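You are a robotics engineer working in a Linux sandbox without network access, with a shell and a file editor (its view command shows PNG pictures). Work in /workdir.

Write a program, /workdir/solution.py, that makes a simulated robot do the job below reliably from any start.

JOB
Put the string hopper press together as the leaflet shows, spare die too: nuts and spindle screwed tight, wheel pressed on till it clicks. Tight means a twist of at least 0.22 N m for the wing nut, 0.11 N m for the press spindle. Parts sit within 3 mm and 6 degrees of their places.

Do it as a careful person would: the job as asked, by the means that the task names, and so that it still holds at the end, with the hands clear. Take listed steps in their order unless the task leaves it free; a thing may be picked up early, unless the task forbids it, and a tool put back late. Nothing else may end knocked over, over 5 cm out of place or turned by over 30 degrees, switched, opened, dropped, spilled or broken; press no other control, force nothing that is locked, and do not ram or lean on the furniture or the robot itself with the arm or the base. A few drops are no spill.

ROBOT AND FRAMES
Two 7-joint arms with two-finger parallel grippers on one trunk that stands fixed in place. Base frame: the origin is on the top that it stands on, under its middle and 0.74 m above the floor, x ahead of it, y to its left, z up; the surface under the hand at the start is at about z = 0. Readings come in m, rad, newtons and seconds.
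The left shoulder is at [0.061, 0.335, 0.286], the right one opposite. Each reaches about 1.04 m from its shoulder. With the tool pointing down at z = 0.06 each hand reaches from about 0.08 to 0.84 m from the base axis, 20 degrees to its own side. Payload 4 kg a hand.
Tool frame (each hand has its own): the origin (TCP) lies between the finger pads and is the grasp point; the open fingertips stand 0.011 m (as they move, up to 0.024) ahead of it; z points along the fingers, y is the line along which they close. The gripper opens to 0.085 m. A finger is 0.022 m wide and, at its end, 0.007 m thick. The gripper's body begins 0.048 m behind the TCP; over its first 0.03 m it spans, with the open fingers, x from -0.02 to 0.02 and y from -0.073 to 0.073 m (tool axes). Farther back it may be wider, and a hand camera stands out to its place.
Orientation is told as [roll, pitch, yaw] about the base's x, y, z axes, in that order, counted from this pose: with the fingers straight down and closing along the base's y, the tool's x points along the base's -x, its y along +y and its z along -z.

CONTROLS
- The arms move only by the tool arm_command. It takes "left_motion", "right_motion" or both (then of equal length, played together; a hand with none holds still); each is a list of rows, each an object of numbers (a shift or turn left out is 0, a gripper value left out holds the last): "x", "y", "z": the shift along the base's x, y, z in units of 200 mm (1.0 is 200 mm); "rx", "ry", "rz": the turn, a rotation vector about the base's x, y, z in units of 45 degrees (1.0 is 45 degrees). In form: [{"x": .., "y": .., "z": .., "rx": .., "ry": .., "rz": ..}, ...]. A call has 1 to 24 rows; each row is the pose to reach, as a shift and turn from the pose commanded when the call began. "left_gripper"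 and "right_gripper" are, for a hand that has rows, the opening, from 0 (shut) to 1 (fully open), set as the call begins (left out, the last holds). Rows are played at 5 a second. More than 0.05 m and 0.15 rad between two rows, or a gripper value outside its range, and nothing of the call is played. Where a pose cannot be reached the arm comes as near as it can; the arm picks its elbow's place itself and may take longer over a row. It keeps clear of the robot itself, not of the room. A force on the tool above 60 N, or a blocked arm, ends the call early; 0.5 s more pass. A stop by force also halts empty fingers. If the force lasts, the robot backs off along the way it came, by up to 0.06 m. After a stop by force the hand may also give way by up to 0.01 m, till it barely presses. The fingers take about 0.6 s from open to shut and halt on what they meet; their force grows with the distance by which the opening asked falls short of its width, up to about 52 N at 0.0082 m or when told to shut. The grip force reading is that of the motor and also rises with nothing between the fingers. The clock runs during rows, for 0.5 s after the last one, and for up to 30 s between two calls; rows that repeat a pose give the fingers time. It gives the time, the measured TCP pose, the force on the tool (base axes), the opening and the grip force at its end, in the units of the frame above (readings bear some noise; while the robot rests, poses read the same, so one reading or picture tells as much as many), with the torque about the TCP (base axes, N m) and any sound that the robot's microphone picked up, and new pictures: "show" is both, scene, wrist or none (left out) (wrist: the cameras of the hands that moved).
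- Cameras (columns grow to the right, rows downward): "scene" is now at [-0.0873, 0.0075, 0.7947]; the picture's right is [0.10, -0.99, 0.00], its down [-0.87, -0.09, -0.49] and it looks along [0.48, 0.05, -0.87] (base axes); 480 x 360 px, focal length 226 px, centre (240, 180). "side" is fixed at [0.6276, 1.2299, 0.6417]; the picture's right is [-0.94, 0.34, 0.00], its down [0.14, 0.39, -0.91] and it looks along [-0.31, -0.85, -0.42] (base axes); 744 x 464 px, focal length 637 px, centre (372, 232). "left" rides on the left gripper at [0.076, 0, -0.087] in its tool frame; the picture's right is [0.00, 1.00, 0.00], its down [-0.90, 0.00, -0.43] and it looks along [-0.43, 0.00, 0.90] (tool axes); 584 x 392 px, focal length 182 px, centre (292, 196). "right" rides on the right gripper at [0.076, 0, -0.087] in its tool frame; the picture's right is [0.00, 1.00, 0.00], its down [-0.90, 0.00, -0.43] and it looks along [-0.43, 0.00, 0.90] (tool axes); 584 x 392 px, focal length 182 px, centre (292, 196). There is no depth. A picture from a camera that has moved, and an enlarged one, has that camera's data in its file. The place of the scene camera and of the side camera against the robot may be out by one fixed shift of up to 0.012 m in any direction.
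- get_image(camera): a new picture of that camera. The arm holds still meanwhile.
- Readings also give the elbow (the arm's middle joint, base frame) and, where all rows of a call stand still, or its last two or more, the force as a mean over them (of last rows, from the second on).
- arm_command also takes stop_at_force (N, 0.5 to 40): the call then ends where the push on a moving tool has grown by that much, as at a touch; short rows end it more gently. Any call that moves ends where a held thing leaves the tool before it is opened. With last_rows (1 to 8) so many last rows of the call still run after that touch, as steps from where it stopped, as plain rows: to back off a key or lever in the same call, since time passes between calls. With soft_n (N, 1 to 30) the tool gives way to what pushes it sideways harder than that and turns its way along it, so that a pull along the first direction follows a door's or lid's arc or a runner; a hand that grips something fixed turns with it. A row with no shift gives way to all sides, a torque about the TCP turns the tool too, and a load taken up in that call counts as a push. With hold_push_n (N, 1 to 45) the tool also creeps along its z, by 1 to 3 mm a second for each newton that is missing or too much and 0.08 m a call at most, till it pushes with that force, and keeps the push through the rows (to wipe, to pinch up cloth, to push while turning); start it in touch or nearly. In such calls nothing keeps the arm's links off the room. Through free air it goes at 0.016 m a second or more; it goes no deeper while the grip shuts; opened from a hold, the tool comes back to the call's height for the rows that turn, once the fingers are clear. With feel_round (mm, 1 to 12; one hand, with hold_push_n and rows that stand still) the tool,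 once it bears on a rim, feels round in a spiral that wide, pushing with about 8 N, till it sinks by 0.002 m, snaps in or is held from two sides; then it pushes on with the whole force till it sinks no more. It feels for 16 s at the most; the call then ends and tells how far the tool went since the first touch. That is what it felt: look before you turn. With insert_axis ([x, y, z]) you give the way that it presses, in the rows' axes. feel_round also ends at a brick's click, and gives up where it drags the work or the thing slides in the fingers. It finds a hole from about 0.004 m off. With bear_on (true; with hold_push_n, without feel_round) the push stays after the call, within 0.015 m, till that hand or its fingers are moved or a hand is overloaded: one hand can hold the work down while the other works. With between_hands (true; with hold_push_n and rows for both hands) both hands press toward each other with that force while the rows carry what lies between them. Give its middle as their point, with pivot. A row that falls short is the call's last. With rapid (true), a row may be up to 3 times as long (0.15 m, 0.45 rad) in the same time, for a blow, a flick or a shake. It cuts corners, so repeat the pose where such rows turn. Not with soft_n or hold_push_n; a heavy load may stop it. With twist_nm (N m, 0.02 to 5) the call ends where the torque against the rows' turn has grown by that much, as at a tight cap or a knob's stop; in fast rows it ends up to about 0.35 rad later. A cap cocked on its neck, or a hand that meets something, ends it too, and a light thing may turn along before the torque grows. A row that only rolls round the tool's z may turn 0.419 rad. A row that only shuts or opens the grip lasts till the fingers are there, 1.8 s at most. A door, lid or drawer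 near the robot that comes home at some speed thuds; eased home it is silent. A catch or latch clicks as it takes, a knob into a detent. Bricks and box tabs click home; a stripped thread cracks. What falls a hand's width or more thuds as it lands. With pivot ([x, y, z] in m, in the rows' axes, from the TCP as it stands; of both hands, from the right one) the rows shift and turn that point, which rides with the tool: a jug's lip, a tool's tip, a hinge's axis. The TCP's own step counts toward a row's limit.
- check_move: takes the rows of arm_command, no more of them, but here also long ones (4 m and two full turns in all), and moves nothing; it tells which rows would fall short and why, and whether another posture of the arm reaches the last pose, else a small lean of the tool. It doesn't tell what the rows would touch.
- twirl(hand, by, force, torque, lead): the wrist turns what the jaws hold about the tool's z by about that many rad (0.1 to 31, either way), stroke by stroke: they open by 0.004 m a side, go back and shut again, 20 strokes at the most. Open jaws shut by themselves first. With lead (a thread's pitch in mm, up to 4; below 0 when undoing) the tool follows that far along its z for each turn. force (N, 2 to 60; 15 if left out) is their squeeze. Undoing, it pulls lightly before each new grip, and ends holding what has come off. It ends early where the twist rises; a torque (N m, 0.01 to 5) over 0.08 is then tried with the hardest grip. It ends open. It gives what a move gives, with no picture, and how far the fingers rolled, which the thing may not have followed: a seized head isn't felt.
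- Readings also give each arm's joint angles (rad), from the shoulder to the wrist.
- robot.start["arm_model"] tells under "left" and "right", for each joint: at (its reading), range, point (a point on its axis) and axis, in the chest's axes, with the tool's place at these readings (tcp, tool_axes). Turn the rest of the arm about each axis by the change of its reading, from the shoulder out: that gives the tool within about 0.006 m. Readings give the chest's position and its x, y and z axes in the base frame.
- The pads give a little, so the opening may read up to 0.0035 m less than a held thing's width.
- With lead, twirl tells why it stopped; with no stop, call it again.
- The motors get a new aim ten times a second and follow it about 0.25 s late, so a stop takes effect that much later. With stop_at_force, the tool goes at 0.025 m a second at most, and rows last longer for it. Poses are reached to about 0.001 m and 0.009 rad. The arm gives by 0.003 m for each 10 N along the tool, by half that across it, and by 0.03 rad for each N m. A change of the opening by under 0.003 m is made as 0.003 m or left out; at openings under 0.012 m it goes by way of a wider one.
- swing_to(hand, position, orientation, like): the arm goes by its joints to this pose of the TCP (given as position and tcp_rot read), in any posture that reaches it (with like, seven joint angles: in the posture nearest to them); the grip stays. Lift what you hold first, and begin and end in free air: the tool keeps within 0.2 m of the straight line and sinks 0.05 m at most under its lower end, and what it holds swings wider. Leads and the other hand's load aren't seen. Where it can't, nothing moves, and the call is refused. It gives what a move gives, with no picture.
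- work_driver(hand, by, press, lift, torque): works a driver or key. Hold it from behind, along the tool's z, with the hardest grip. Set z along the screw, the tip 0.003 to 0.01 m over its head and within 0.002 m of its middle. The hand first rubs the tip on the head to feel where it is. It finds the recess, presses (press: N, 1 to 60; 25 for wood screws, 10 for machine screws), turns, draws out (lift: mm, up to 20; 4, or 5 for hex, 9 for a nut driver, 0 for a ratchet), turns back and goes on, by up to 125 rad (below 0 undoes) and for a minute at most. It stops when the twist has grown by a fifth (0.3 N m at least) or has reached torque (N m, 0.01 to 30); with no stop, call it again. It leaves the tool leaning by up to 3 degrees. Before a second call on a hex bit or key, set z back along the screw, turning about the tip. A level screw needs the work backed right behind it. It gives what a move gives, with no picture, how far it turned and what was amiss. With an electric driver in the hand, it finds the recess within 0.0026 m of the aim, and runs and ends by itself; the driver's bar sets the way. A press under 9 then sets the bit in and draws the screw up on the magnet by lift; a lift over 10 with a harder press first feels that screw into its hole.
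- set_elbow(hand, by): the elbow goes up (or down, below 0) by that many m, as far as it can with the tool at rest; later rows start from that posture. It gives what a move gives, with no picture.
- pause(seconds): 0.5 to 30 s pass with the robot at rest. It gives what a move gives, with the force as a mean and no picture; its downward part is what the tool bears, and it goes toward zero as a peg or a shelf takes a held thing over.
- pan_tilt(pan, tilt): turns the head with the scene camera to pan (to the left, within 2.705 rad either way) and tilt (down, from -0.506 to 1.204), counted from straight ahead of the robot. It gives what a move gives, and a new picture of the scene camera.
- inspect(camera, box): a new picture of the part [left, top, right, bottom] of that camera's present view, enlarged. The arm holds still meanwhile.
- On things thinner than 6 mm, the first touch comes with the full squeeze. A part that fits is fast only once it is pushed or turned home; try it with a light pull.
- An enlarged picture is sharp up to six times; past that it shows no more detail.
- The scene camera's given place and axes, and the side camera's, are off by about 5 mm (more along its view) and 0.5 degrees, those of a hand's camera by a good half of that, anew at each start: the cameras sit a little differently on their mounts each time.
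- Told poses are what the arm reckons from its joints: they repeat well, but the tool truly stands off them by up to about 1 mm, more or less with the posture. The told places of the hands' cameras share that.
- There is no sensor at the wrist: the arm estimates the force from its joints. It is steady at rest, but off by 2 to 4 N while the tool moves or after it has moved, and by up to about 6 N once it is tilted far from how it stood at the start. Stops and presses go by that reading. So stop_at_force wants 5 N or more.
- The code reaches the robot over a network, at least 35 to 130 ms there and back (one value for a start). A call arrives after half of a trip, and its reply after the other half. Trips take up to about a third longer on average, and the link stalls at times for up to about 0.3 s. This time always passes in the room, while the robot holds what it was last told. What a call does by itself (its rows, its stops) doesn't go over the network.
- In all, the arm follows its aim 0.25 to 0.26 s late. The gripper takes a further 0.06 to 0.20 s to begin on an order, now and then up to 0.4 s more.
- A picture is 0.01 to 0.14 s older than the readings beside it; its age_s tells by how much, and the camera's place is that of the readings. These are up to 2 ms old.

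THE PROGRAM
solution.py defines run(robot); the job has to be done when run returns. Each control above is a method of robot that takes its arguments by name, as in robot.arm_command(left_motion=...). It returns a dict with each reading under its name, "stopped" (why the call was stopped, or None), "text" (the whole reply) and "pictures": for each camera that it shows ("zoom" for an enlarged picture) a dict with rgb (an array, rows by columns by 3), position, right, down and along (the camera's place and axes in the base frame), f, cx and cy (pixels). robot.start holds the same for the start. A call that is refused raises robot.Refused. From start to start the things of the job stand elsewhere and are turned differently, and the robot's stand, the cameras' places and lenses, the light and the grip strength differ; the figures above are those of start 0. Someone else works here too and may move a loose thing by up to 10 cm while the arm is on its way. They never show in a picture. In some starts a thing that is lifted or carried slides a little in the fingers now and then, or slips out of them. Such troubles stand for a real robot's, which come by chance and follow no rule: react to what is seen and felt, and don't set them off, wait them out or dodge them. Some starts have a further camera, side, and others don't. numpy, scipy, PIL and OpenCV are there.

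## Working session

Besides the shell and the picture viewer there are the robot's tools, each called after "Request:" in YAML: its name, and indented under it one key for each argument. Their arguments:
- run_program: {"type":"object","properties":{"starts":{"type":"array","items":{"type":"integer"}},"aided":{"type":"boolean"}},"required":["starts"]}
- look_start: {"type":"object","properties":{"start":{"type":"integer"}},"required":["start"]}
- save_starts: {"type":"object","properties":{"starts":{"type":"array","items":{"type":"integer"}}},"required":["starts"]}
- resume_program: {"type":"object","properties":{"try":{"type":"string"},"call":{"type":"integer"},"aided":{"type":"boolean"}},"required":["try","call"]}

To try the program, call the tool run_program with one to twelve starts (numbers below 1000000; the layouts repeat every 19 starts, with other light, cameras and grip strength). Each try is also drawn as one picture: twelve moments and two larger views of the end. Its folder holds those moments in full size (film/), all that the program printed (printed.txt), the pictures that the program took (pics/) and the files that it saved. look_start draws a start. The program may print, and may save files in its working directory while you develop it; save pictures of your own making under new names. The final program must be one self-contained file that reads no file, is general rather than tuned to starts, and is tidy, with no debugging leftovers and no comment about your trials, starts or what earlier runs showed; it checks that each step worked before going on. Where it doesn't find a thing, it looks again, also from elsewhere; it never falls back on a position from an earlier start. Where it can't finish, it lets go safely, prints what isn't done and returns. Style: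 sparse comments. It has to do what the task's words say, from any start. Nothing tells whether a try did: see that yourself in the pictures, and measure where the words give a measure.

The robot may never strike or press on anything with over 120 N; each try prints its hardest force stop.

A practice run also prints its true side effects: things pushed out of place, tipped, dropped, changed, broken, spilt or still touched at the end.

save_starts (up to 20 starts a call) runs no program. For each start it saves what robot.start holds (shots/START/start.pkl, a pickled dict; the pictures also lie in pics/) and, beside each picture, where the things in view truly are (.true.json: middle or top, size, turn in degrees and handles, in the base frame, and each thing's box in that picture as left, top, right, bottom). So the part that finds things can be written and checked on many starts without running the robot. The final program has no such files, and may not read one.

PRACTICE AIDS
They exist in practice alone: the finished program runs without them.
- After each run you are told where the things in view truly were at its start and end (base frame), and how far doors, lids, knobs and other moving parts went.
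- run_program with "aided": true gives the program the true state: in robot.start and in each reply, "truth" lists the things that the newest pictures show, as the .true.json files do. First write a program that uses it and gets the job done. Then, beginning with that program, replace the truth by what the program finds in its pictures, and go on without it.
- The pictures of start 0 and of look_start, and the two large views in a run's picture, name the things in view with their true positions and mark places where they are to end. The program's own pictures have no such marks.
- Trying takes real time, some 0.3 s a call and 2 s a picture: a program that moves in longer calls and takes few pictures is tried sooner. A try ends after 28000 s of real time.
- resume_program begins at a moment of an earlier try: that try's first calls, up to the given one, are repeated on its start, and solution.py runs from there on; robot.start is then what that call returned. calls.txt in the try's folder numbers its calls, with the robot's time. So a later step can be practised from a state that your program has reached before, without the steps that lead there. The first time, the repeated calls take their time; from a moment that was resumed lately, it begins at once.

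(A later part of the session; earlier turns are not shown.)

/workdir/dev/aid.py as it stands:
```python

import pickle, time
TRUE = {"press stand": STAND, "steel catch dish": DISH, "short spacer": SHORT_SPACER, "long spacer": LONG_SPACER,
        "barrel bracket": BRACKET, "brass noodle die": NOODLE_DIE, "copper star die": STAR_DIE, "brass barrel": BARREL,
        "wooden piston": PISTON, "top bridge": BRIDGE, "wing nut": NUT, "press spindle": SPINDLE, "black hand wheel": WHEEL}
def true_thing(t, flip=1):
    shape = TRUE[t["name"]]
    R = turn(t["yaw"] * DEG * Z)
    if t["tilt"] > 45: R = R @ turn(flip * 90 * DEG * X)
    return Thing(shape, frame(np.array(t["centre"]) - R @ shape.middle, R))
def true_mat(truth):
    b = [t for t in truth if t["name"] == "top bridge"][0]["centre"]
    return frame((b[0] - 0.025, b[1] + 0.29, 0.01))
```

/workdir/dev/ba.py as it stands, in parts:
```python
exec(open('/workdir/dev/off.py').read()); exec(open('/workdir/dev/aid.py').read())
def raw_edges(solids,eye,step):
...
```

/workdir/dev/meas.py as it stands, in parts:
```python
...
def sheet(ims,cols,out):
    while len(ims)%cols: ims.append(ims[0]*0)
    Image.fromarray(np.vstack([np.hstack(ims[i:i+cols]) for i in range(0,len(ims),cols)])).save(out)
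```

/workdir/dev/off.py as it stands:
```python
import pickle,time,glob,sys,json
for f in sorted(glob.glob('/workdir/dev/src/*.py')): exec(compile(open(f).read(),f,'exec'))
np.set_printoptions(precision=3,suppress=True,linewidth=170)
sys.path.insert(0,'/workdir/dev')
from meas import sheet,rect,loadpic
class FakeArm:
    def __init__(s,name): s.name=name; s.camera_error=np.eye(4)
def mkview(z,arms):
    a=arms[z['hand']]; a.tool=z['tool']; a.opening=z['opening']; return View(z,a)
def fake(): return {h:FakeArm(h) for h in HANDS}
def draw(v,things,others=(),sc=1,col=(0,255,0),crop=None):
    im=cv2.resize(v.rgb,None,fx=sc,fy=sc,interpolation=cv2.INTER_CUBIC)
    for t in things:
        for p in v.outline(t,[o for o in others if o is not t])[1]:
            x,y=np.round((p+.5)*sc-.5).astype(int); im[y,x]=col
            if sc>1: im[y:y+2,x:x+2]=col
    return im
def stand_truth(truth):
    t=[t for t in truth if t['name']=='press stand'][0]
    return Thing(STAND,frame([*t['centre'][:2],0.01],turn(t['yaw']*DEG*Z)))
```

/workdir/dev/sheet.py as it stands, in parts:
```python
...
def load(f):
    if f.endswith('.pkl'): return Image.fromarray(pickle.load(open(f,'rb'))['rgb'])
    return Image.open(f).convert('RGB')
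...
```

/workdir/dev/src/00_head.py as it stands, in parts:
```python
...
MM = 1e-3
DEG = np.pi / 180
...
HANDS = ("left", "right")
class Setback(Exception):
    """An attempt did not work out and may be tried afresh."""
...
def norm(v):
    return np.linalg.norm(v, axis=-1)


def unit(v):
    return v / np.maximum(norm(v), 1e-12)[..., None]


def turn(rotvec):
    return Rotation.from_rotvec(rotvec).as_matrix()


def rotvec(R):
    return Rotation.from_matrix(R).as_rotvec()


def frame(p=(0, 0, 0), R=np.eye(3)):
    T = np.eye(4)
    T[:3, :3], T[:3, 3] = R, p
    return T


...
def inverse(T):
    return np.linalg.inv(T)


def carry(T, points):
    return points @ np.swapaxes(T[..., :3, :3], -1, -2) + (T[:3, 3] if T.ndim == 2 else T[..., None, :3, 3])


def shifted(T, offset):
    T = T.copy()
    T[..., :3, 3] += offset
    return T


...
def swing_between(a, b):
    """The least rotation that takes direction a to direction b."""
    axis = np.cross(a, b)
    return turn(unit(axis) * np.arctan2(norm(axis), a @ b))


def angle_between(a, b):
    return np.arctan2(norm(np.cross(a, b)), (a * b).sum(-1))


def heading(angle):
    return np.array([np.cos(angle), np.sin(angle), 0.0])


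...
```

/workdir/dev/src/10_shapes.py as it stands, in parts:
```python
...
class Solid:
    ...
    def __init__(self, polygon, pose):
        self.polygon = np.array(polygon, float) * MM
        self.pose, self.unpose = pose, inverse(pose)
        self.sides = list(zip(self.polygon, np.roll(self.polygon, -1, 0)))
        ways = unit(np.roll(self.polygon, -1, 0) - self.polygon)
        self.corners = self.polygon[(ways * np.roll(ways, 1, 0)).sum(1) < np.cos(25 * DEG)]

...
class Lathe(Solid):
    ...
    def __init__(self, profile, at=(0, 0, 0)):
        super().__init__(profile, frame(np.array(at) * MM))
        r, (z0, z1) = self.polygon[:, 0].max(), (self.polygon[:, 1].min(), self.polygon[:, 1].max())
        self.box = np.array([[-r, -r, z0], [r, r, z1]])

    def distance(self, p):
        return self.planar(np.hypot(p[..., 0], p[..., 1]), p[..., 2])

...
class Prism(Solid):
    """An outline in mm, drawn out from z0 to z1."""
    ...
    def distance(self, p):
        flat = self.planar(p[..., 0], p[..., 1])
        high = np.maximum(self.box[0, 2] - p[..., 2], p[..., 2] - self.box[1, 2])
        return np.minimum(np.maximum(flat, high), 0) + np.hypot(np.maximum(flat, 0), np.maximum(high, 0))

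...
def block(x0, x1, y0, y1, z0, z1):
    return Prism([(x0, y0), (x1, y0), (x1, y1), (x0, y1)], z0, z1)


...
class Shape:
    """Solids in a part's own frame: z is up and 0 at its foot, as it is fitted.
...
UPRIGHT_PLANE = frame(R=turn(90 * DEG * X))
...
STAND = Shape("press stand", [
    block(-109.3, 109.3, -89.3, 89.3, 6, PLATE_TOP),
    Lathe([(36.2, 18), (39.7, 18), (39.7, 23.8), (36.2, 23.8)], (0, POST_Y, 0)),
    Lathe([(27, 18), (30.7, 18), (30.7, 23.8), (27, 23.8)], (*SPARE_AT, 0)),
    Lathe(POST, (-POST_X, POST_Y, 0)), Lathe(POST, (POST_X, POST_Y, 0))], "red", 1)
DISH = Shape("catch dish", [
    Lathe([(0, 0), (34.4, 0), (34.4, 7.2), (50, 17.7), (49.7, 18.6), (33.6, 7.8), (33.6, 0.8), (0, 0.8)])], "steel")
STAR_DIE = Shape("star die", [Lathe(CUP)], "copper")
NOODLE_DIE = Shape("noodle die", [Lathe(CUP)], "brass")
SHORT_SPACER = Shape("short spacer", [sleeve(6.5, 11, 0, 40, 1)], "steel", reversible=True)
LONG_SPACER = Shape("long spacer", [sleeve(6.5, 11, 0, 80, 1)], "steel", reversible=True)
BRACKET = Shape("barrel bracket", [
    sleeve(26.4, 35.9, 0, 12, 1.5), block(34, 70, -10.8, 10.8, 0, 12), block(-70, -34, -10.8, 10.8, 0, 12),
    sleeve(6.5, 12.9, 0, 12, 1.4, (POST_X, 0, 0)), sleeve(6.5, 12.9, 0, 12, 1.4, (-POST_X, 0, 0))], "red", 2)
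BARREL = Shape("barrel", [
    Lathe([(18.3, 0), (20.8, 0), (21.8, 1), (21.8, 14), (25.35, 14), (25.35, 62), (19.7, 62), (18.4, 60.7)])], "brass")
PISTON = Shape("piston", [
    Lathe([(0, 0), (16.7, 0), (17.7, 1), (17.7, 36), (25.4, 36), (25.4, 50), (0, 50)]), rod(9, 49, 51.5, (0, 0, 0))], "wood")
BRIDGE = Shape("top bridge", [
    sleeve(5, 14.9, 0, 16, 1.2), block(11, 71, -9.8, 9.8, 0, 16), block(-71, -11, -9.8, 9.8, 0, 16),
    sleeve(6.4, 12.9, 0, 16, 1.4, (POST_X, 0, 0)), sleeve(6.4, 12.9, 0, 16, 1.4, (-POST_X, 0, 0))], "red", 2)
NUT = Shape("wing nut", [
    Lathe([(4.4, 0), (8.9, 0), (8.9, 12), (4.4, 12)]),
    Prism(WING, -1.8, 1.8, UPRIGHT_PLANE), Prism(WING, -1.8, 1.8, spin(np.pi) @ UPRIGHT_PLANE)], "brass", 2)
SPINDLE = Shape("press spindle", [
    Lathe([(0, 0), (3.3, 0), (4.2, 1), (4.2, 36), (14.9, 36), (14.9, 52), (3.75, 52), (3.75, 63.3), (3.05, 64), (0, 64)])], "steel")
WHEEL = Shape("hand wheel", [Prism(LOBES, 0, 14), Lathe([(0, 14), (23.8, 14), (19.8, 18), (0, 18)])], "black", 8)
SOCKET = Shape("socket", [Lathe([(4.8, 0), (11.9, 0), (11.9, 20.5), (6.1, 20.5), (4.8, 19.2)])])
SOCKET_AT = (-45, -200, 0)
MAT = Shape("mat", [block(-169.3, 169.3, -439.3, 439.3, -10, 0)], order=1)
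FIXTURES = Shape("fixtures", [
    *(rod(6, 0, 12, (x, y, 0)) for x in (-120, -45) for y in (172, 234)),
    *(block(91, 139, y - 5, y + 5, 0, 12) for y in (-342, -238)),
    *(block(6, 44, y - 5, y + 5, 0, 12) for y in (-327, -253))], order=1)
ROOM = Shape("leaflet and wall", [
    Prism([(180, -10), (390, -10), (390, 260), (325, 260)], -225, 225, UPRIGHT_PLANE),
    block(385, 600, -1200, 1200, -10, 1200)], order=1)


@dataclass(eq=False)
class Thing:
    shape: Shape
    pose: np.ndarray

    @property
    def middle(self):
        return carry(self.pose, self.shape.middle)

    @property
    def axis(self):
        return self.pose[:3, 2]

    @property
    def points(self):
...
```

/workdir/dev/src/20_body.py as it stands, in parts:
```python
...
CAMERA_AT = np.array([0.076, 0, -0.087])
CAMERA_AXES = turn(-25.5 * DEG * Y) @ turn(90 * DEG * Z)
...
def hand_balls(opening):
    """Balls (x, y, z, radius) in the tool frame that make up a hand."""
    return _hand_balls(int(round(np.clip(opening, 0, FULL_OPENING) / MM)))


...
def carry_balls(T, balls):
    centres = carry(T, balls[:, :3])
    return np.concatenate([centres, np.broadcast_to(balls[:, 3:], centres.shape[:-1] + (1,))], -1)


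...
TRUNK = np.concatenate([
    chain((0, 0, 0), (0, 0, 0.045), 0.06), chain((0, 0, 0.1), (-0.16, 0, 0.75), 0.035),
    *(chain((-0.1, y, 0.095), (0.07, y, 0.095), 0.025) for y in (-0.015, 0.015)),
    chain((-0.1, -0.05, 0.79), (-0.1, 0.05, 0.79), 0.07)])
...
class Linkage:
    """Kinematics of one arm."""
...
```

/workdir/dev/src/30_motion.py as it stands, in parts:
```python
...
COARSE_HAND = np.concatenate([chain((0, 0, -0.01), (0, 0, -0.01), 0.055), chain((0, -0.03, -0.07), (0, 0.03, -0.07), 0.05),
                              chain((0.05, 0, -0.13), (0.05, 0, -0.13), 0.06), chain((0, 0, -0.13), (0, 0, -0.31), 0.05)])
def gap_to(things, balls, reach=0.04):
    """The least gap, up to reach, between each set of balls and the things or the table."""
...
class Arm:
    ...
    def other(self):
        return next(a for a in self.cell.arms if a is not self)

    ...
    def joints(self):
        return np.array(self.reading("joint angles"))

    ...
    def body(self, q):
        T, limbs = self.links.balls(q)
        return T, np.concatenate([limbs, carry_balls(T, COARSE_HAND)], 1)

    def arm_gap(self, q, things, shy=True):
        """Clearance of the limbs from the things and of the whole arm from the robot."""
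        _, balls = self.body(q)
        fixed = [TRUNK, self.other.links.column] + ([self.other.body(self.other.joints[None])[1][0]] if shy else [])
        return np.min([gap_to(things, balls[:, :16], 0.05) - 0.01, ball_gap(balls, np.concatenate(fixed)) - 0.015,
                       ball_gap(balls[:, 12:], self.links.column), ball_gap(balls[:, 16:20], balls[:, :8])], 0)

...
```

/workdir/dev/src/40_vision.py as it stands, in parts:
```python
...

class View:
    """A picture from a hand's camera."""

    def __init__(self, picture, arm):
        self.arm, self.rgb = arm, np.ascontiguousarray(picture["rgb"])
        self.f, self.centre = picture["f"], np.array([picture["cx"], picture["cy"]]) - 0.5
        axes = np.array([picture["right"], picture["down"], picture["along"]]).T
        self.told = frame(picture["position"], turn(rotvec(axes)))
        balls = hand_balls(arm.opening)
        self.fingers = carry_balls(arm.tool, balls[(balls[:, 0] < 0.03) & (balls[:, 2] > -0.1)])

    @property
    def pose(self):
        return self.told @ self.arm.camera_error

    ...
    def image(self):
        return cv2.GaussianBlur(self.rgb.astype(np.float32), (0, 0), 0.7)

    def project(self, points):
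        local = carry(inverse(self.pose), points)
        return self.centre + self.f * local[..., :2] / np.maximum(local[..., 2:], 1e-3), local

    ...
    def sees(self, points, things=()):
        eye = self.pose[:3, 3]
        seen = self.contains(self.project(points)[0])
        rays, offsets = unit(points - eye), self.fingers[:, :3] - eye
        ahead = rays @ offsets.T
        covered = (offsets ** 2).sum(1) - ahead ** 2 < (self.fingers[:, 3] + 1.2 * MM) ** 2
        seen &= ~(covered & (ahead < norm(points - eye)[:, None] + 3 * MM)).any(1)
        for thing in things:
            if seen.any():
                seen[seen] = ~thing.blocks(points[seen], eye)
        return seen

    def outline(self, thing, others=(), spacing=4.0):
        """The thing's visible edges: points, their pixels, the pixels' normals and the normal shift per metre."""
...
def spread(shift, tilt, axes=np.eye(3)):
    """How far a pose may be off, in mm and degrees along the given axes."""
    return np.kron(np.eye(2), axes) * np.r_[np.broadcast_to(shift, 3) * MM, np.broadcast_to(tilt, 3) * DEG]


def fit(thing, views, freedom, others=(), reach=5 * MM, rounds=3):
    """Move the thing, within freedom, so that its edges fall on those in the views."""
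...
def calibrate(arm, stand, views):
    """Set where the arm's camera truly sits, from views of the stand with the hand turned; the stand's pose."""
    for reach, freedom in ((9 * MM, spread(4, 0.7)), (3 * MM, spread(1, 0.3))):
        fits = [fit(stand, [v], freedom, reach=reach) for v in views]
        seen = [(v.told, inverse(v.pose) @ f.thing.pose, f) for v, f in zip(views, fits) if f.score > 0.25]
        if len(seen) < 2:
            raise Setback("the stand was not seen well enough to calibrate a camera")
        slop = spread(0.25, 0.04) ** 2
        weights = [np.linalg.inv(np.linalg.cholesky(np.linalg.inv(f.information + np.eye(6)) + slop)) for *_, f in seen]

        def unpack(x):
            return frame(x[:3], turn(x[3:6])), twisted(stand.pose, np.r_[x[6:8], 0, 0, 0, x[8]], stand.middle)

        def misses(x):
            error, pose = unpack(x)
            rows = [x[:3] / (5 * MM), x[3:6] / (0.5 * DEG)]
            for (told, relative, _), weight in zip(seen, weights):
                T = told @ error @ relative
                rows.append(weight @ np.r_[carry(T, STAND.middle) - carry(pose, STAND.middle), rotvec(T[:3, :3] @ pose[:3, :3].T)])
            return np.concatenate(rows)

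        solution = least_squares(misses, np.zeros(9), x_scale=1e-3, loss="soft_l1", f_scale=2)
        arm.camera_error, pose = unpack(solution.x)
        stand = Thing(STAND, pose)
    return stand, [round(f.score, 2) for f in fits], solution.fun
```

```bash
cd /workdir; python3 - <<'E'
s=open('dev/src/40_vision.py').read()
s=s.replace('''        balls = hand_balls(arm.opening)
        self.fingers = carry_balls(arm.tool, balls[(balls[:, 0] < 0.03) & (balls[:, 2] > -0.1)])
''','''        self.robot = arm.robot_in_sight()
''')
s=s.replace("self.fingers[:, :3] - eye","self.robot[:, :3] - eye").replace("(self.fingers[:, 3] + 1.2 * MM) ** 2","(self.robot[:, 3] + 1.2 * MM) ** 2")
s=s.replace("seen &= ~(covered & (ahead < norm(points - eye)[:, None] + 3 * MM)).any(1)","seen &= ~(covered & (ahead > 0) & (ahead < norm(points - eye)[:, None] + 3 * MM)).any(1)")
s=s.replace('''

@dataclass
class Fit:''','''
    def onto(self, uv, height):
        """Where the pixels' rays meet the level plane at that height."""
        rays = np.c_[(uv - self.centre) / self.f, np.ones(len(uv))] @ self.pose[:3, :3].T
        return self.pose[:3, 3] + rays * (height - self.pose[2, 3]) / np.minimum(rays[:, 2:], -1e-3)

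    @cached_property
    def gradient(self):
        """Edge strength (0 to 1) and the direction across the edge at each pixel."""
        gx, gy = (cv2.Sobel(self.image, cv2.CV_32F, i, 1 - i) / 4 for i in (1, 0))
        a, b = (cv2.GaussianBlur(g.sum(2), (0, 0), 1) for g in (gx * gx - gy * gy, 2 * gx * gy))
        power = np.hypot(a, b)
        return power / (power + (self.grain + 0.04 * self.image.mean(2)) ** 2), np.arctan2(b, a) / 2

    @cached_property
    def edge_maps(self):
        """Edge strength in each of twelve directions, widened a little."""
        strength, angle = self.gradient
        maps = [cv2.dilate(strength * np.cos(angle - k * np.pi / 12) ** 16, np.ones((3, 3))) for k in range(12)]
        return np.pad(np.array(maps, np.float32)[:, 1:-1, 1:-1], ((0, 0), (1, 1), (1, 1)))

    @cached_property
    def colours(self):
        hue, saturation, _ = cv2.split(cv2.cvtColor(self.image / 255, cv2.COLOR_RGB2HSV))
        return {name: ((hue - lo) % 360 < hi - lo) & (saturation > least) for name, (lo, hi, least) in HUES.items()}

    def silhouette(self, points):
        mask = np.zeros(self.rgb.shape[:2], np.uint8)
        uv, local = self.project(points)
        if (local[:, 2] > 0.01).any():
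            cv2.fillConvexPoly(mask, cv2.convexHull(np.round(uv[local[:, 2] > 0.01]).astype(np.int32)), 1)
        return mask

    def unexplained(self, things):
        """Pixels of edges that belong neither to the things nor to the robot."""
        known = np.zeros(self.rgb.shape[:2], np.uint8)
        for thing in things:
            if thing.shape in (MAT, FIXTURES, STAND):
                u, v = np.round(self.outline(thing, spacing=2)[1]).astype(int).T
                known[v, u] = 1
            else:
                known |= self.silhouette(thing.points)
        uv, local = self.project(self.robot[:, :3])
        for at, centre, radius in zip(uv, local, self.robot[:, 3]):
            if centre[2] > radius:
                cv2.circle(known, np.round(at).astype(int), int(self.f * radius * norm(centre) / centre[2] ** 2), 1, -1)
        return (self.gradient[0] > 0.55) & (cv2.dilate(known, np.ones((11, 11))) == 0)


@dataclass
class Fit:''')
s=s.replace('''class View:''','''HUES = {"red": (-15, 10, 0.45), "copper": (8, 30, 0.42), "wood": (20, 44, 0.3), "brass": (31, 75, 0.38), "blue": (190, 230, 0.3)}


class View:''')
s=s.replace("    return stand, [round(f.score, 2) for f in fits], solution.fun\n","    return stand\n")
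open('dev/src/40_vision.py','w').write(s)
s=open('dev/src/30_motion.py').read()
s=s.replace('''    def arm_gap(''','''    def robot_in_sight(self):
        """Balls of the robot that may hide things from this arm's camera."""
        hand = hand_balls(self.opening)
        fingers = carry_balls(self.tool, hand[(hand[:, 0] < 0.03) & (hand[:, 2] > -0.1)])
        return np.concatenate([fingers, TRUNK, self.links.column, self.other.links.column, self.other.body(self.other.joints[None])[1][0]])

    def arm_gap(''')
open('dev/src/30_motion.py','w').write(s)
s=open('dev/src/10_shapes.py').read()
s=s.replace('''ROOM = Shape("leaflet and wall", [
    Prism([(180, -10), (390, -10), (390, 260), (325, 260)], -225, 225, UPRIGHT_PLANE),
    block(385, 600, -1200, 1200, -10, 1200)], order=1)
''','''LEAFLET = Shape("leaflet", [Prism([(180, -10), (390, -10), (390, 260), (325, 260)], -225, 225, UPRIGHT_PLANE)], order=1)
WALL = Shape("wall", [block(385, 600, -1200, 1200, -10, 1200)], order=1)
MAT_TOP = 0.01
KIT = {BRACKET: 1, BRIDGE: 1, DISH: 1, STAR_DIE: 1, NOODLE_DIE: 1, BARREL: 1, PISTON: 1, WHEEL: 1, SPINDLE: 1,
       LONG_SPACER: 2, SHORT_SPACER: 2, NUT: 2}
''')
s=s.replace('''    @property
    def middle(self):''','''    @classmethod
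    def about(cls, shape, middle, R):
        return cls(shape, frame(middle - R @ shape.middle, R))

    @property
    def middle(self):''')
open('dev/src/10_shapes.py','w').write(s)
E
cat > dev/src/45_search.py <<'E'


# ---------------------------------------------------------- finding things

FOUND = 0.3
ROLLERS = (SHORT_SPACER, LONG_SPACER, BARREL, PISTON, SPINDLE, NUT)
LYING = turn(90 * DEG * X)


def find_plate(shape, colour, views, height, keep=lambda points: points):
    """The rectangular thing whose top, at that height, is the largest patch of its colour."""
    cell, corner = 4 * MM, np.array([-0.1, -0.9])
    ground = np.zeros((250, 450), np.uint8)
    for view in views:
        points = keep(view.onto(np.argwhere(view.colours[colour])[::2, ::-1], height))
        cells = ((points[:, :2] - corner) / cell).astype(int)
        ground[tuple(cells[((cells >= 0) & (cells < ground.shape)).all(1)].T)] = 1
    ground = cv2.morphologyEx(cv2.morphologyEx(ground, cv2.MORPH_CLOSE, np.ones((3, 3))), cv2.MORPH_OPEN, np.ones((7, 7)))
    patches, count = ndimage.label(ground)
    if not count:
        raise Setback(f"the {shape.name} was not seen")
    sizes = np.bincount(patches.ravel())
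    sizes[0] = 0
    chosen = sizes > (0.1 if shape is MAT else 0.99) * sizes.max()
    middle, _, angle = cv2.minAreaRect(np.argwhere(chosen[patches]).astype(np.float32))
    at = np.r_[corner + (np.array(middle) + 0.5) * cell, MAT_TOP]
    guesses = [Thing(shape, frame(at, turn((angle + quarter) * DEG * Z))) for quarter in (0, 90, 180, 270)]
    guesses = [g for g in guesses if shape is not MAT or g.pose[0, 0] > 0.7]
    best = max((fit(g, views, spread((7, 7, 3), (0, 0, 2)), reach=0.02) for g in guesses), key=lambda f: f.score)
    if best.score < 0.2:
        raise Setback(f"the {shape.name} was not recognised")
    best.thing.pose[2, 3] = MAT_TOP
    return best.thing


def headroom(thing, supports):
    """How far the thing could sink before it lay on one of the supports or on the table."""
    points = thing.points[::1 + len(thing.points) // 250]
    lowest = thing.points[:, 2].min()
    levels = np.arange(0.06, -0.0005, -0.001)
    balls = np.concatenate([points + (levels - lowest)[:, None, None] * Z, np.zeros((len(levels), len(points), 1))], -1)
    touching = gap_to(supports, balls, 0.002) < -0.3 * MM
    return lowest - (levels[touching].max() + 0.001 if touching.any() else 0)


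def attitudes(shape, any_way):
    """Orientations in which the shape is likely to lie, or all."""
    def round_about(tilt, rolls):
        n = int(np.ceil(2 * np.pi * shape.radius * max(abs(np.sin(tilt * DEG)), shape.order == 2) / 0.006 - 1e-6)) or 1
        return [turn(2 * np.pi * i / n * Z) @ turn(tilt * DEG * X) @ turn(roll * DEG * Z) for i in range(n) for roll in rolls]

    rolls = {NUT: range(0, 180, 30), WHEEL: (0, 15, 30)}.get(shape, (0,))
    if any_way:
        return [R for tilt in range(0, 91 if shape.reversible else 181, 15) for R in round_about(tilt, rolls)]
    if shape in ROLLERS:
        standing = round_about(0, (0,)) + (round_about(180, (0,)) if shape in (BARREL, PISTON) else [])
        return standing * (shape is not SPINDLE) + round_about(90, (0,))
    return [R for tilt in ((0,) if shape.order == 2 else (0, 16, 180)) for R in round_about(tilt, rolls)]


def hunt(shape, spot, view, supports, any_way):
    """Rough poses near the spot where the shape's edges match the view's, with their scores."""
    maps, guesses = view.edge_maps, []
    steps = np.arange(-1, 1.001, 0.003 / (shape.radius + 0.012)) * (shape.radius + 0.012)
    shifts = np.stack(np.meshgrid(steps, steps, 0), -1).reshape(-1, 3)
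    shifts = shifts[norm(shifts) < shape.radius + 0.014]
    for R in attitudes(shape, any_way):
        thing = Thing.about(shape, spot, R)
        thing.pose[2, 3] += MAT_TOP - thing.points[:, 2].min()
        points, _, normals, _ = view.outline(thing, spacing=6)
        if len(points) > 12:
            some = slice(None, None, 1 + len(points) // 90)
            ways = np.round(np.arctan2(normals[some, 1], normals[some, 0]) * 12 / np.pi).astype(int) % 12
            uv = np.clip(view.project(points[some] + shifts[:, None])[0] + 0.5, 0, np.array(maps.shape[:0:-1]) - 1).astype(int)
            scores = maps[ways, uv[..., 1], uv[..., 0]].mean(1)
            guesses.append((scores.max(), Thing(shape, shifted(thing.pose, shifts[scores.argmax()]))))
    guesses.sort(key=lambda g: -g[0])
    distinct = []
    for score, thing in guesses:
        if len(distinct) < 3 and all(angle_between(thing.axis, t.axis) > 25 * DEG for _, t in distinct):
            ray = thing.middle - view.pose[:3, 3]
            thing.pose[:3, 3] -= ray / ray[2] * headroom(thing, supports)
            distinct.append((score, thing))
    return distinct


def refine(thing, views, others, shift=3.0, tilt=6.0):
    """Fit a part that lies loose; where it rests square on a level support, it is held to that."""
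    twist = 10.0 if thing.shape.order else 0.0
    axes = thing.pose[:3, :3]
    freedom = spread((shift, shift, min(shift, 2.5)), 0)
    freedom[3:, 3:] = axes * np.array([tilt, tilt, twist / (5 if thing.shape.radius > 0.06 else 1)]) * DEG
    free = fit(thing, views, freedom, others, reach=(2 * shift + 2) * MM)
    axis = free.thing.axis
    standing = abs(axis[2]) > 0.7
    square = np.sign(axis[2]) * Z if standing else unit(axis * [1, 1, 0])
    if angle_between(axis, square) < 7 * DEG:
        R = swing_between(axis, square) @ free.thing.pose[:3, :3]
        if not standing and not thing.shape.order:
            R = np.c_[np.cross(Z, square), Z, square]
        level = Thing.about(thing.shape, free.thing.middle, R)
        sink = headroom(level, others)
        level.pose[2, 3] -= sink
        freedom = spread((1, 1, 0.5), (0, 0, 2 * (not standing or thing.shape.order > 0)))
        freedom[3:, 3] = square * twist / 2 * DEG * (not standing)
        held = fit(level, views, freedom, others, reach=3 * MM, rounds=2)
        if abs(sink) < 4 * MM and held.score > free.score - 0.04:
            return held
    return free


def colour_share(colour, points, views):
    masks = [(view, view.silhouette(points) > 0) for view in views]
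    return sum(view.colours[colour][mask].sum() for view, mask in masks) / max(sum(mask.sum() for _, mask in masks), 1)


def has_its_colour(thing, views):
    shares = {colour: colour_share(colour, thing.points, views) for colour in ("red", "copper", "wood", "brass")}
    if thing.shape.colour in shares:
        return shares[thing.shape.colour] > 0.2
    return max(shares.values()) < 0.25 or shares["red"] > 0.25


def overlap(a, b):
    return norm(a.middle - b.middle) < a.shape.radius + b.shape.radius and (
        min(a.distance(b.points).min(), b.distance(a.points).min()) < -2 * MM
        or norm(a.middle - b.middle) < 0.01)


def find_parts(shapes, views, known, within, any_way=False):
    """Fits of the shapes to whatever the views show that is not known; within tells which places count."""
    finds, tried = [], []
    strange = [v.unexplained(known) for v in views]
    supports = [t for t in known if t.shape in (MAT, FIXTURES, STAND)]
    while len(tried) < 40:
        clouds = [v.onto(np.argwhere(mask)[:, ::-1], 0.02) for v, mask in zip(views, strange)]
        area = np.concatenate([(norm(c - v.pose[:3, 3]) / v.f / MM) ** 2 for v, c in zip(views, clouds)])
        points = np.concatenate(clouds)
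        keep = within(points) & np.all([norm(points - spot) > 0.02 for spot in tried], 0)
        points, area = points[keep], area[keep]
        centres = points[::1 + len(points) // 400]
        near = norm(centres[:, None] - points) < 0.025
        if not len(points) or (near @ area).max() < 120:
            break
        spot = points[near[(near @ area).argmax()]].mean(0)
        tried.append(spot)
        close = sorted((v for v in views if v.sees(spot[None])[0]), key=lambda v: norm(v.project(spot)[0] / v.rgb.shape[1::-1] - 0.5))
        patch = spot + 0.02 * np.array([heading(a) for a in range(6)])
        others = known + [f.thing for f in finds]
        guesses = [g for shape in shapes if close and (shape.colour not in HUES or colour_share(shape.colour, patch, close) > 0.04)
                   for g in hunt(shape, spot, close[0], supports, any_way)]
        guesses = [t for score, t in sorted(guesses, key=lambda g: -g[0]) if score > 0.35 and has_its_colour(t, close)]
        fits = [refine(t, close, others) for t in guesses[:8]]
        fits = [f for f in fits if f.score > FOUND and abs(headroom(f.thing, supports)) < 0.008 + 0.05 * any_way
                and has_its_colour(f.thing, close) and not any(overlap(f.thing, t) for t in others if t.shape in KIT or t.shape is SOCKET)]
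        if fits:
            best = max(fits, key=lambda f: (f.score - 0.25) * np.sqrt(f.count))
            finds.append(best)
            strange = [mask & v.unexplained([best.thing]) for v, mask in zip(views, strange)]
    return sorted(finds, key=lambda f: -f.score)
E
python3 - <<'E'
s=open('/workdir/dev/off.py').read()
s=s.replace("""    a=arms[z['hand']]; a.tool=z['tool']; a.opening=z['opening']; return View(z,a)""","""    a=arms[z['hand']]; a.tool=z['tool']; a.opening=z['opening']; a.q=z.get('q'); return View(z,a)""")
s=s.replace("""    def __init__(s,name): s.name=name; s.camera_error=np.eye(4)""","""    def __init__(s,name): s.name=name; s.camera_error=np.eye(4)
    def robot_in_sight(s):
        hand=hand_balls(s.opening); out=[carry_balls(s.tool,hand[(hand[:,0]<0.03)&(hand[:,2]>-0.1)]),TRUNK,LINKS[0].column,LINKS[1].column]
        if s.q is not None and np.ndim(s.q)==2:
            k=s.name=='left'; T,l=LINKS[k].balls(np.array(s.q)[int(k)][None]); out+=[l[0],carry_balls(T[0],COARSE_HAND)]
        return np.concatenate(out)
START0=pickle.load(open('/workdir/shots/0/start.pkl','rb')); LINKS=[Linkage(START0,h) for h in HANDS]""")
open('/workdir/dev/off.py','w').write(s)
E
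cat > dev/t3.py <<'E'
exec(open('dev/off.py').read()); exec(open('dev/aid.py').read())
for run in sys.argv[1:]:
    d=pickle.load(open(run+'/data.pkl','rb')); arms=fake(); t0=time.time()
    vs=[mkview(z,arms) for z in d['survey']]
    mat=find_plate(MAT,'blue',vs,MAT_TOP)
    stand=find_plate(STAND,'red',vs,.028,lambda p:p[carry(inverse(mat.pose),p)[:,0]<.18])
    print(run,'mat',(mat.pose-true_mat(d['truth']))[:2,3]*1e3,mat.pose[1,0]/DEG,'stand',(stand.pose-stand_truth(d['truth']).pose)[[0,1,0,1],[3,3,0,0]]*1e3,round(time.time()-t0,1))
    for h in HANDS: stand=calibrate(arms[h],stand,[mkview(z,arms) for z in d['calib'] if z['hand']==h]); print('   ',arms[h].camera_error[:3,3]*1e3,rotvec(arms[h].camera_error[:3,:3])/DEG,(stand.pose-stand_truth(d['truth']).pose)[[0,1,0,1],[3,3,0,0]]*1e3)
    mat=fit(mat,vs,spread((3,3,0),(0,0,.3)),[stand]).thing; M=mat.pose
    known=[mat,stand,Thing(FIXTURES,M),Thing(LEAFLET,M),Thing(SOCKET,M@frame(np.array(SOCKET_AT)*MM))]
    t0=time.time()
    finds=find_parts(list(KIT),vs,known,lambda p:(np.abs(carry(inverse(M),p)[:,:2])<[.36,.7]).all(1))
    left=[t for t in d['truth'] if t['name']!='press stand']
    for f in finds:
        c=[t for t in left if TRUE[t['name']] is f.thing.shape and norm(np.array(t['centre'])-f.thing.middle)<.02]
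        tilt=angle_between(f.thing.axis,Z)/DEG
        if c:
            left.remove(c[0]); e=(f.thing.middle-c[0]['centre'])*1e3
            if f.score<.45 or norm(e)>2.5 or abs(tilt-c[0]['tilt'])>3: print('    ',f.thing.shape.name,round(f.score,2),f.count,e.round(1),round(tilt),c[0]['tilt'])
        else: print('     FALSE',f.thing.shape.name,round(f.score,2),f.count,f.thing.middle,round(tilt))
    print('   missed',[(t['name'],t['centre']) for t in left],round(time.time()-t0,1))
    th=[f.thing for f in finds]
    sheet([draw(v,th+known[:3]+known[4:],th) for v in vs],2,'pics/a.png')
E
python3 dev/t3.py runs/008_start6
```

```text
runs/008_start6 mat [3.209 3.123] -0.3646170540381026 stand [ 2.52   2.315 -6.3    0.02 ] 0.9
    [ 2.805 -1.07  -0.412] [ 0.151 -0.137 -0.129] [ 1.237 -0.474 -4.381  0.01 ]
    [-0.119  3.007 -0.71 ] [-0.078 -0.017 -0.013] [ 0.325 -0.14  -1.786  0.002]
     catch dish 0.75 218 [ 1.3 -0.3 -2.1] 15 16
     FALSE piston 0.54 68 [0.328 0.519 0.035] 3
     star die 0.51 154 [0.8 4.5 2.9] 0 19
     FALSE hand wheel 0.43 157 [0.308 0.13  0.035] 172
     FALSE long spacer 0.36 135 [0.432 0.143 0.039] 90
     press spindle 0.36 165 [ 0.9 -1.5 -2.5] 86 90
     FALSE long spacer 0.35 145 [ 0.432 -0.001  0.039] 90
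   missed [] 58.7
```

```bash
cd /workdir; cat >> dev/t3.py <<'E'
    ims=[]
    for v in vs:
        im=draw(v,th,th); im[v.unexplained(known+[t for t in th if t.shape in (BRACKET,BRIDGE)])&(im[...,1]<255)]=(255,0,255); ims.append(im)
    sheet(ims,2,'pics/b.png')
E
python3 -m cProfile -s tottime dev/t3.py runs/008_start6 | head -36 | tail -24 | cut -c1-130
```

```text
   Ordered by: internal time

   ncalls  tottime  percall  cumtime  percall filename:lineno(function)
      161   11.036    0.069   49.295    0.306 45_search.py:61(hunt)
    31963    8.374    0.000   14.359    0.000 40_vision.py:25(project)
   221713    6.233    0.000    6.549    0.000 00_head.py:60(carry)
   893758    6.027    0.000    6.027    0.000 {method 'reduce' of 'numpy.ufunc' objects}
   461465    3.682    0.000    5.166    0.000 _index_tricks_impl.py:344(__getitem__)
   561450    3.562    0.000    7.448    0.000 _linalg.py:2623(norm)
    46206    3.366    0.000    3.370    0.000 _methods.py:98(_clip)
        1    1.812    1.812   65.163   65.163 45_search.py:130(find_parts)
    28732    1.619    0.000    5.737    0.000 10_shapes.py:36(blocks)
       59    1.464    0.025    1.464    0.025 {method 'encode' of 'ImagingEncoder' objects}
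    98178    1.282    0.000    5.105    0.000 10_shapes.py:62(edges)
   186416    1.211    0.000    2.582    0.000 00_head.py:89(along)
      290    1.180    0.004   10.063    0.035 40_vision.py:138(fit)
     7772    0.979    0.000   10.434    0.001 40_vision.py:32(sees)
    19536    0.921    0.000    2.299    0.000 10_shapes.py:30(planar)
        6    0.859    0.143    0.883    0.147 40_vision.py:90(edge_maps)
   268426    0.719    0.000    2.349    0.000 00_head.py:34(unit)
   337691    0.631    0.000    0.631    0.000 {method 'astype' of 'numpy.ndarray' objects}
    79749    0.573    0.000    0.845    0.000 function_base.py:26(linspace)
    41209    0.564    0.000    1.837    0.000 numeric.py:1556(cross)
```

View /workdir/pics/b.png

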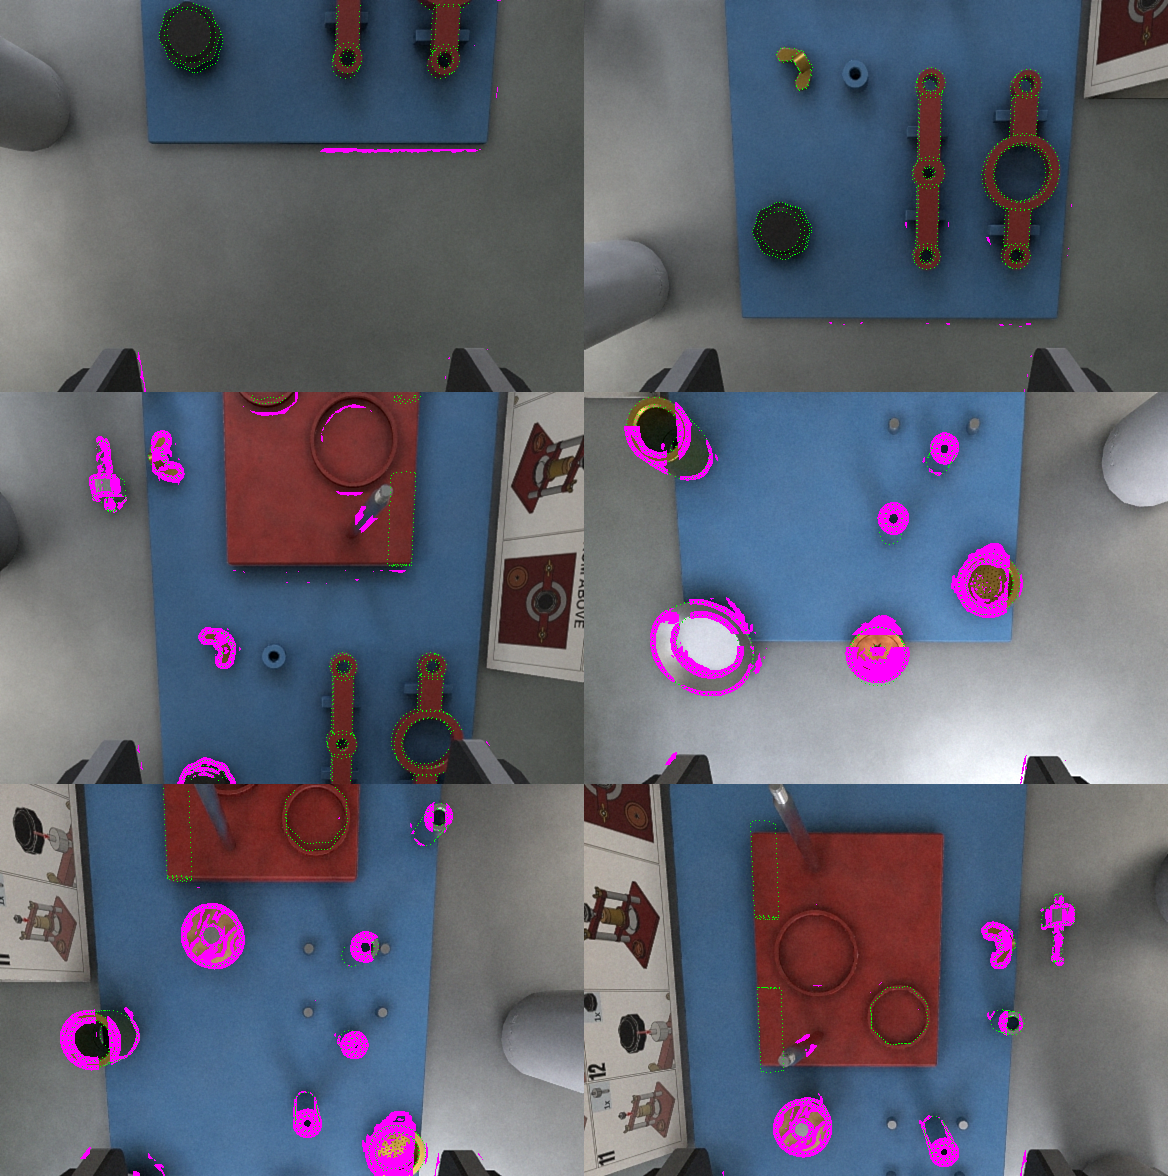

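```bash
cd /workdir; cat > /tmp/v.py <<'E'
exec(open('dev/off.py').read()); exec(open('dev/aid.py').read())
for run in ('runs/008_start6','runs/009_start22'):
    d=pickle.load(open(run+'/data.pkl','rb')); arms=fake()
    stand=stand_truth(d['truth'])
    for h in HANDS: stand=calibrate(arms[h],stand,[mkview(z,arms) for z in d['calib'] if z['hand']==h])
    for i,z in enumerate(d['survey']+d['calib']):
        v=mkview(z,arms); mat=Thing(MAT,true_mat(d['truth']))
        f=fit(mat,[v],spread((4,4,0),0),[stand],reach=.012)
        print(i,(z['position']-carry(z['tool'],CAMERA_AT))*1e3,rotvec(v.told[:3,:3]@(z['tool'][:3,:3]@CAMERA_AXES).T)/DEG,(f.thing.pose-mat.pose)[:2,3]*1e3,round(f.score,2))
E
python3 /tmp/v.py; ls runs/008_start6/pics | head -4; cat runs/008_start6/pics/*003*.json | head -40 | tr -d ' \n'
```

```text
0 [-0.11   0.22  -0.214] [ 0.012 -0.125 -0.023] [ 0.762 -0.348] 0.66
1 [-0.335 -0.379  0.386] [ 0.087 -0.089 -0.035] [ 0.926 -0.588] 0.75
2 [-0.136  0.113  0.188] [ 0.038 -0.046 -0.102] [1.331 0.   ] 0.76
3 [ 0.493 -0.728 -0.116] [-0.055 -0.107  0.061] [3.482 0.899] 0.48
4 [ 0.192 -0.72  -0.014] [-0.129 -0.096 -0.074] [3.256 0.   ] 0.64
5 [ 0.29  -0.42   0.086] [-0.207 -0.087 -0.075] [2.633 0.   ] 0.69
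6 [ 0.023 -0.45   0.2  ] [-0.145 -0.157 -0.049] [2.761 0.   ] 0.67
7 [ 0.436 -0.406 -0.5  ] [-0.062 -0.155  0.009] [0. 0.] 0.0
8 [ 0.044 -0.401 -0.052] [-0.046 -0.168 -0.059] [ 2.566 -0.736] 0.56
9 [-0.274  0.055  0.1  ] [-0.022 -0.072 -0.056] [ 1.621 -0.   ] 0.69
10 [ 0.064  0.061 -0.279] [-0.005 -0.062 -0.031] [0. 0.] 0.0
11 [-0.01  -1.091  0.1  ] [-0.02  -0.127 -0.013] [ 1.789 -0.   ] 0.79
0 [-0.04   0.222  0.086] [0.205 0.135 0.032] [-0.935  1.22 ] 0.73
1 [-0.238  0.018  0.137] [0.162 0.127 0.04 ] [-1.025  0.716] 0.82
2 [-0.184 -0.087 -0.012] [0.138 0.083 0.077] [-0.738  0.   ] 0.84
3 [ 0.316 -0.928 -0.116] [0.149 0.12  0.022] [-0.458  2.982] 0.67
4 [ 0.34  -0.628 -0.015] [0.115 0.093 0.063] [-0.257 -0.   ] 0.7
5 [ 0.537 -0.528  0.284] [0.096 0.156 0.067] [-0.54  0.  ] 0.76
6 [ 0.132 -0.626 -0.047] [0.107 0.137 0.076] [-0.244  0.   ] 0.69
7 [ 0.823  0.091 -0.303] [0.173 0.145 0.088] [-0.322  0.   ] 0.77
8 [ 0.15  -0.223  0.3  ] [0.167 0.159 0.05 ] [0.517 1.605] 0.84
9 [-0.849 -0.517 -0.2  ] [0.089 0.093 0.103] [ 3.209 -0.   ] 0.97
10 [ 0.058 -0.204 -0.048] [0.213 0.144 0.103] [-1.276  0.   ] 0.83
11 [-0.204 -0.492  0.452] [0.132 0.038 0.055] [-1.29  0.  ] 0.7
000_left.json
000_left.png
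000_right.json
000_right.pngcat: 'runs/008_start6/pics/*003*.json': No such file or directory
```

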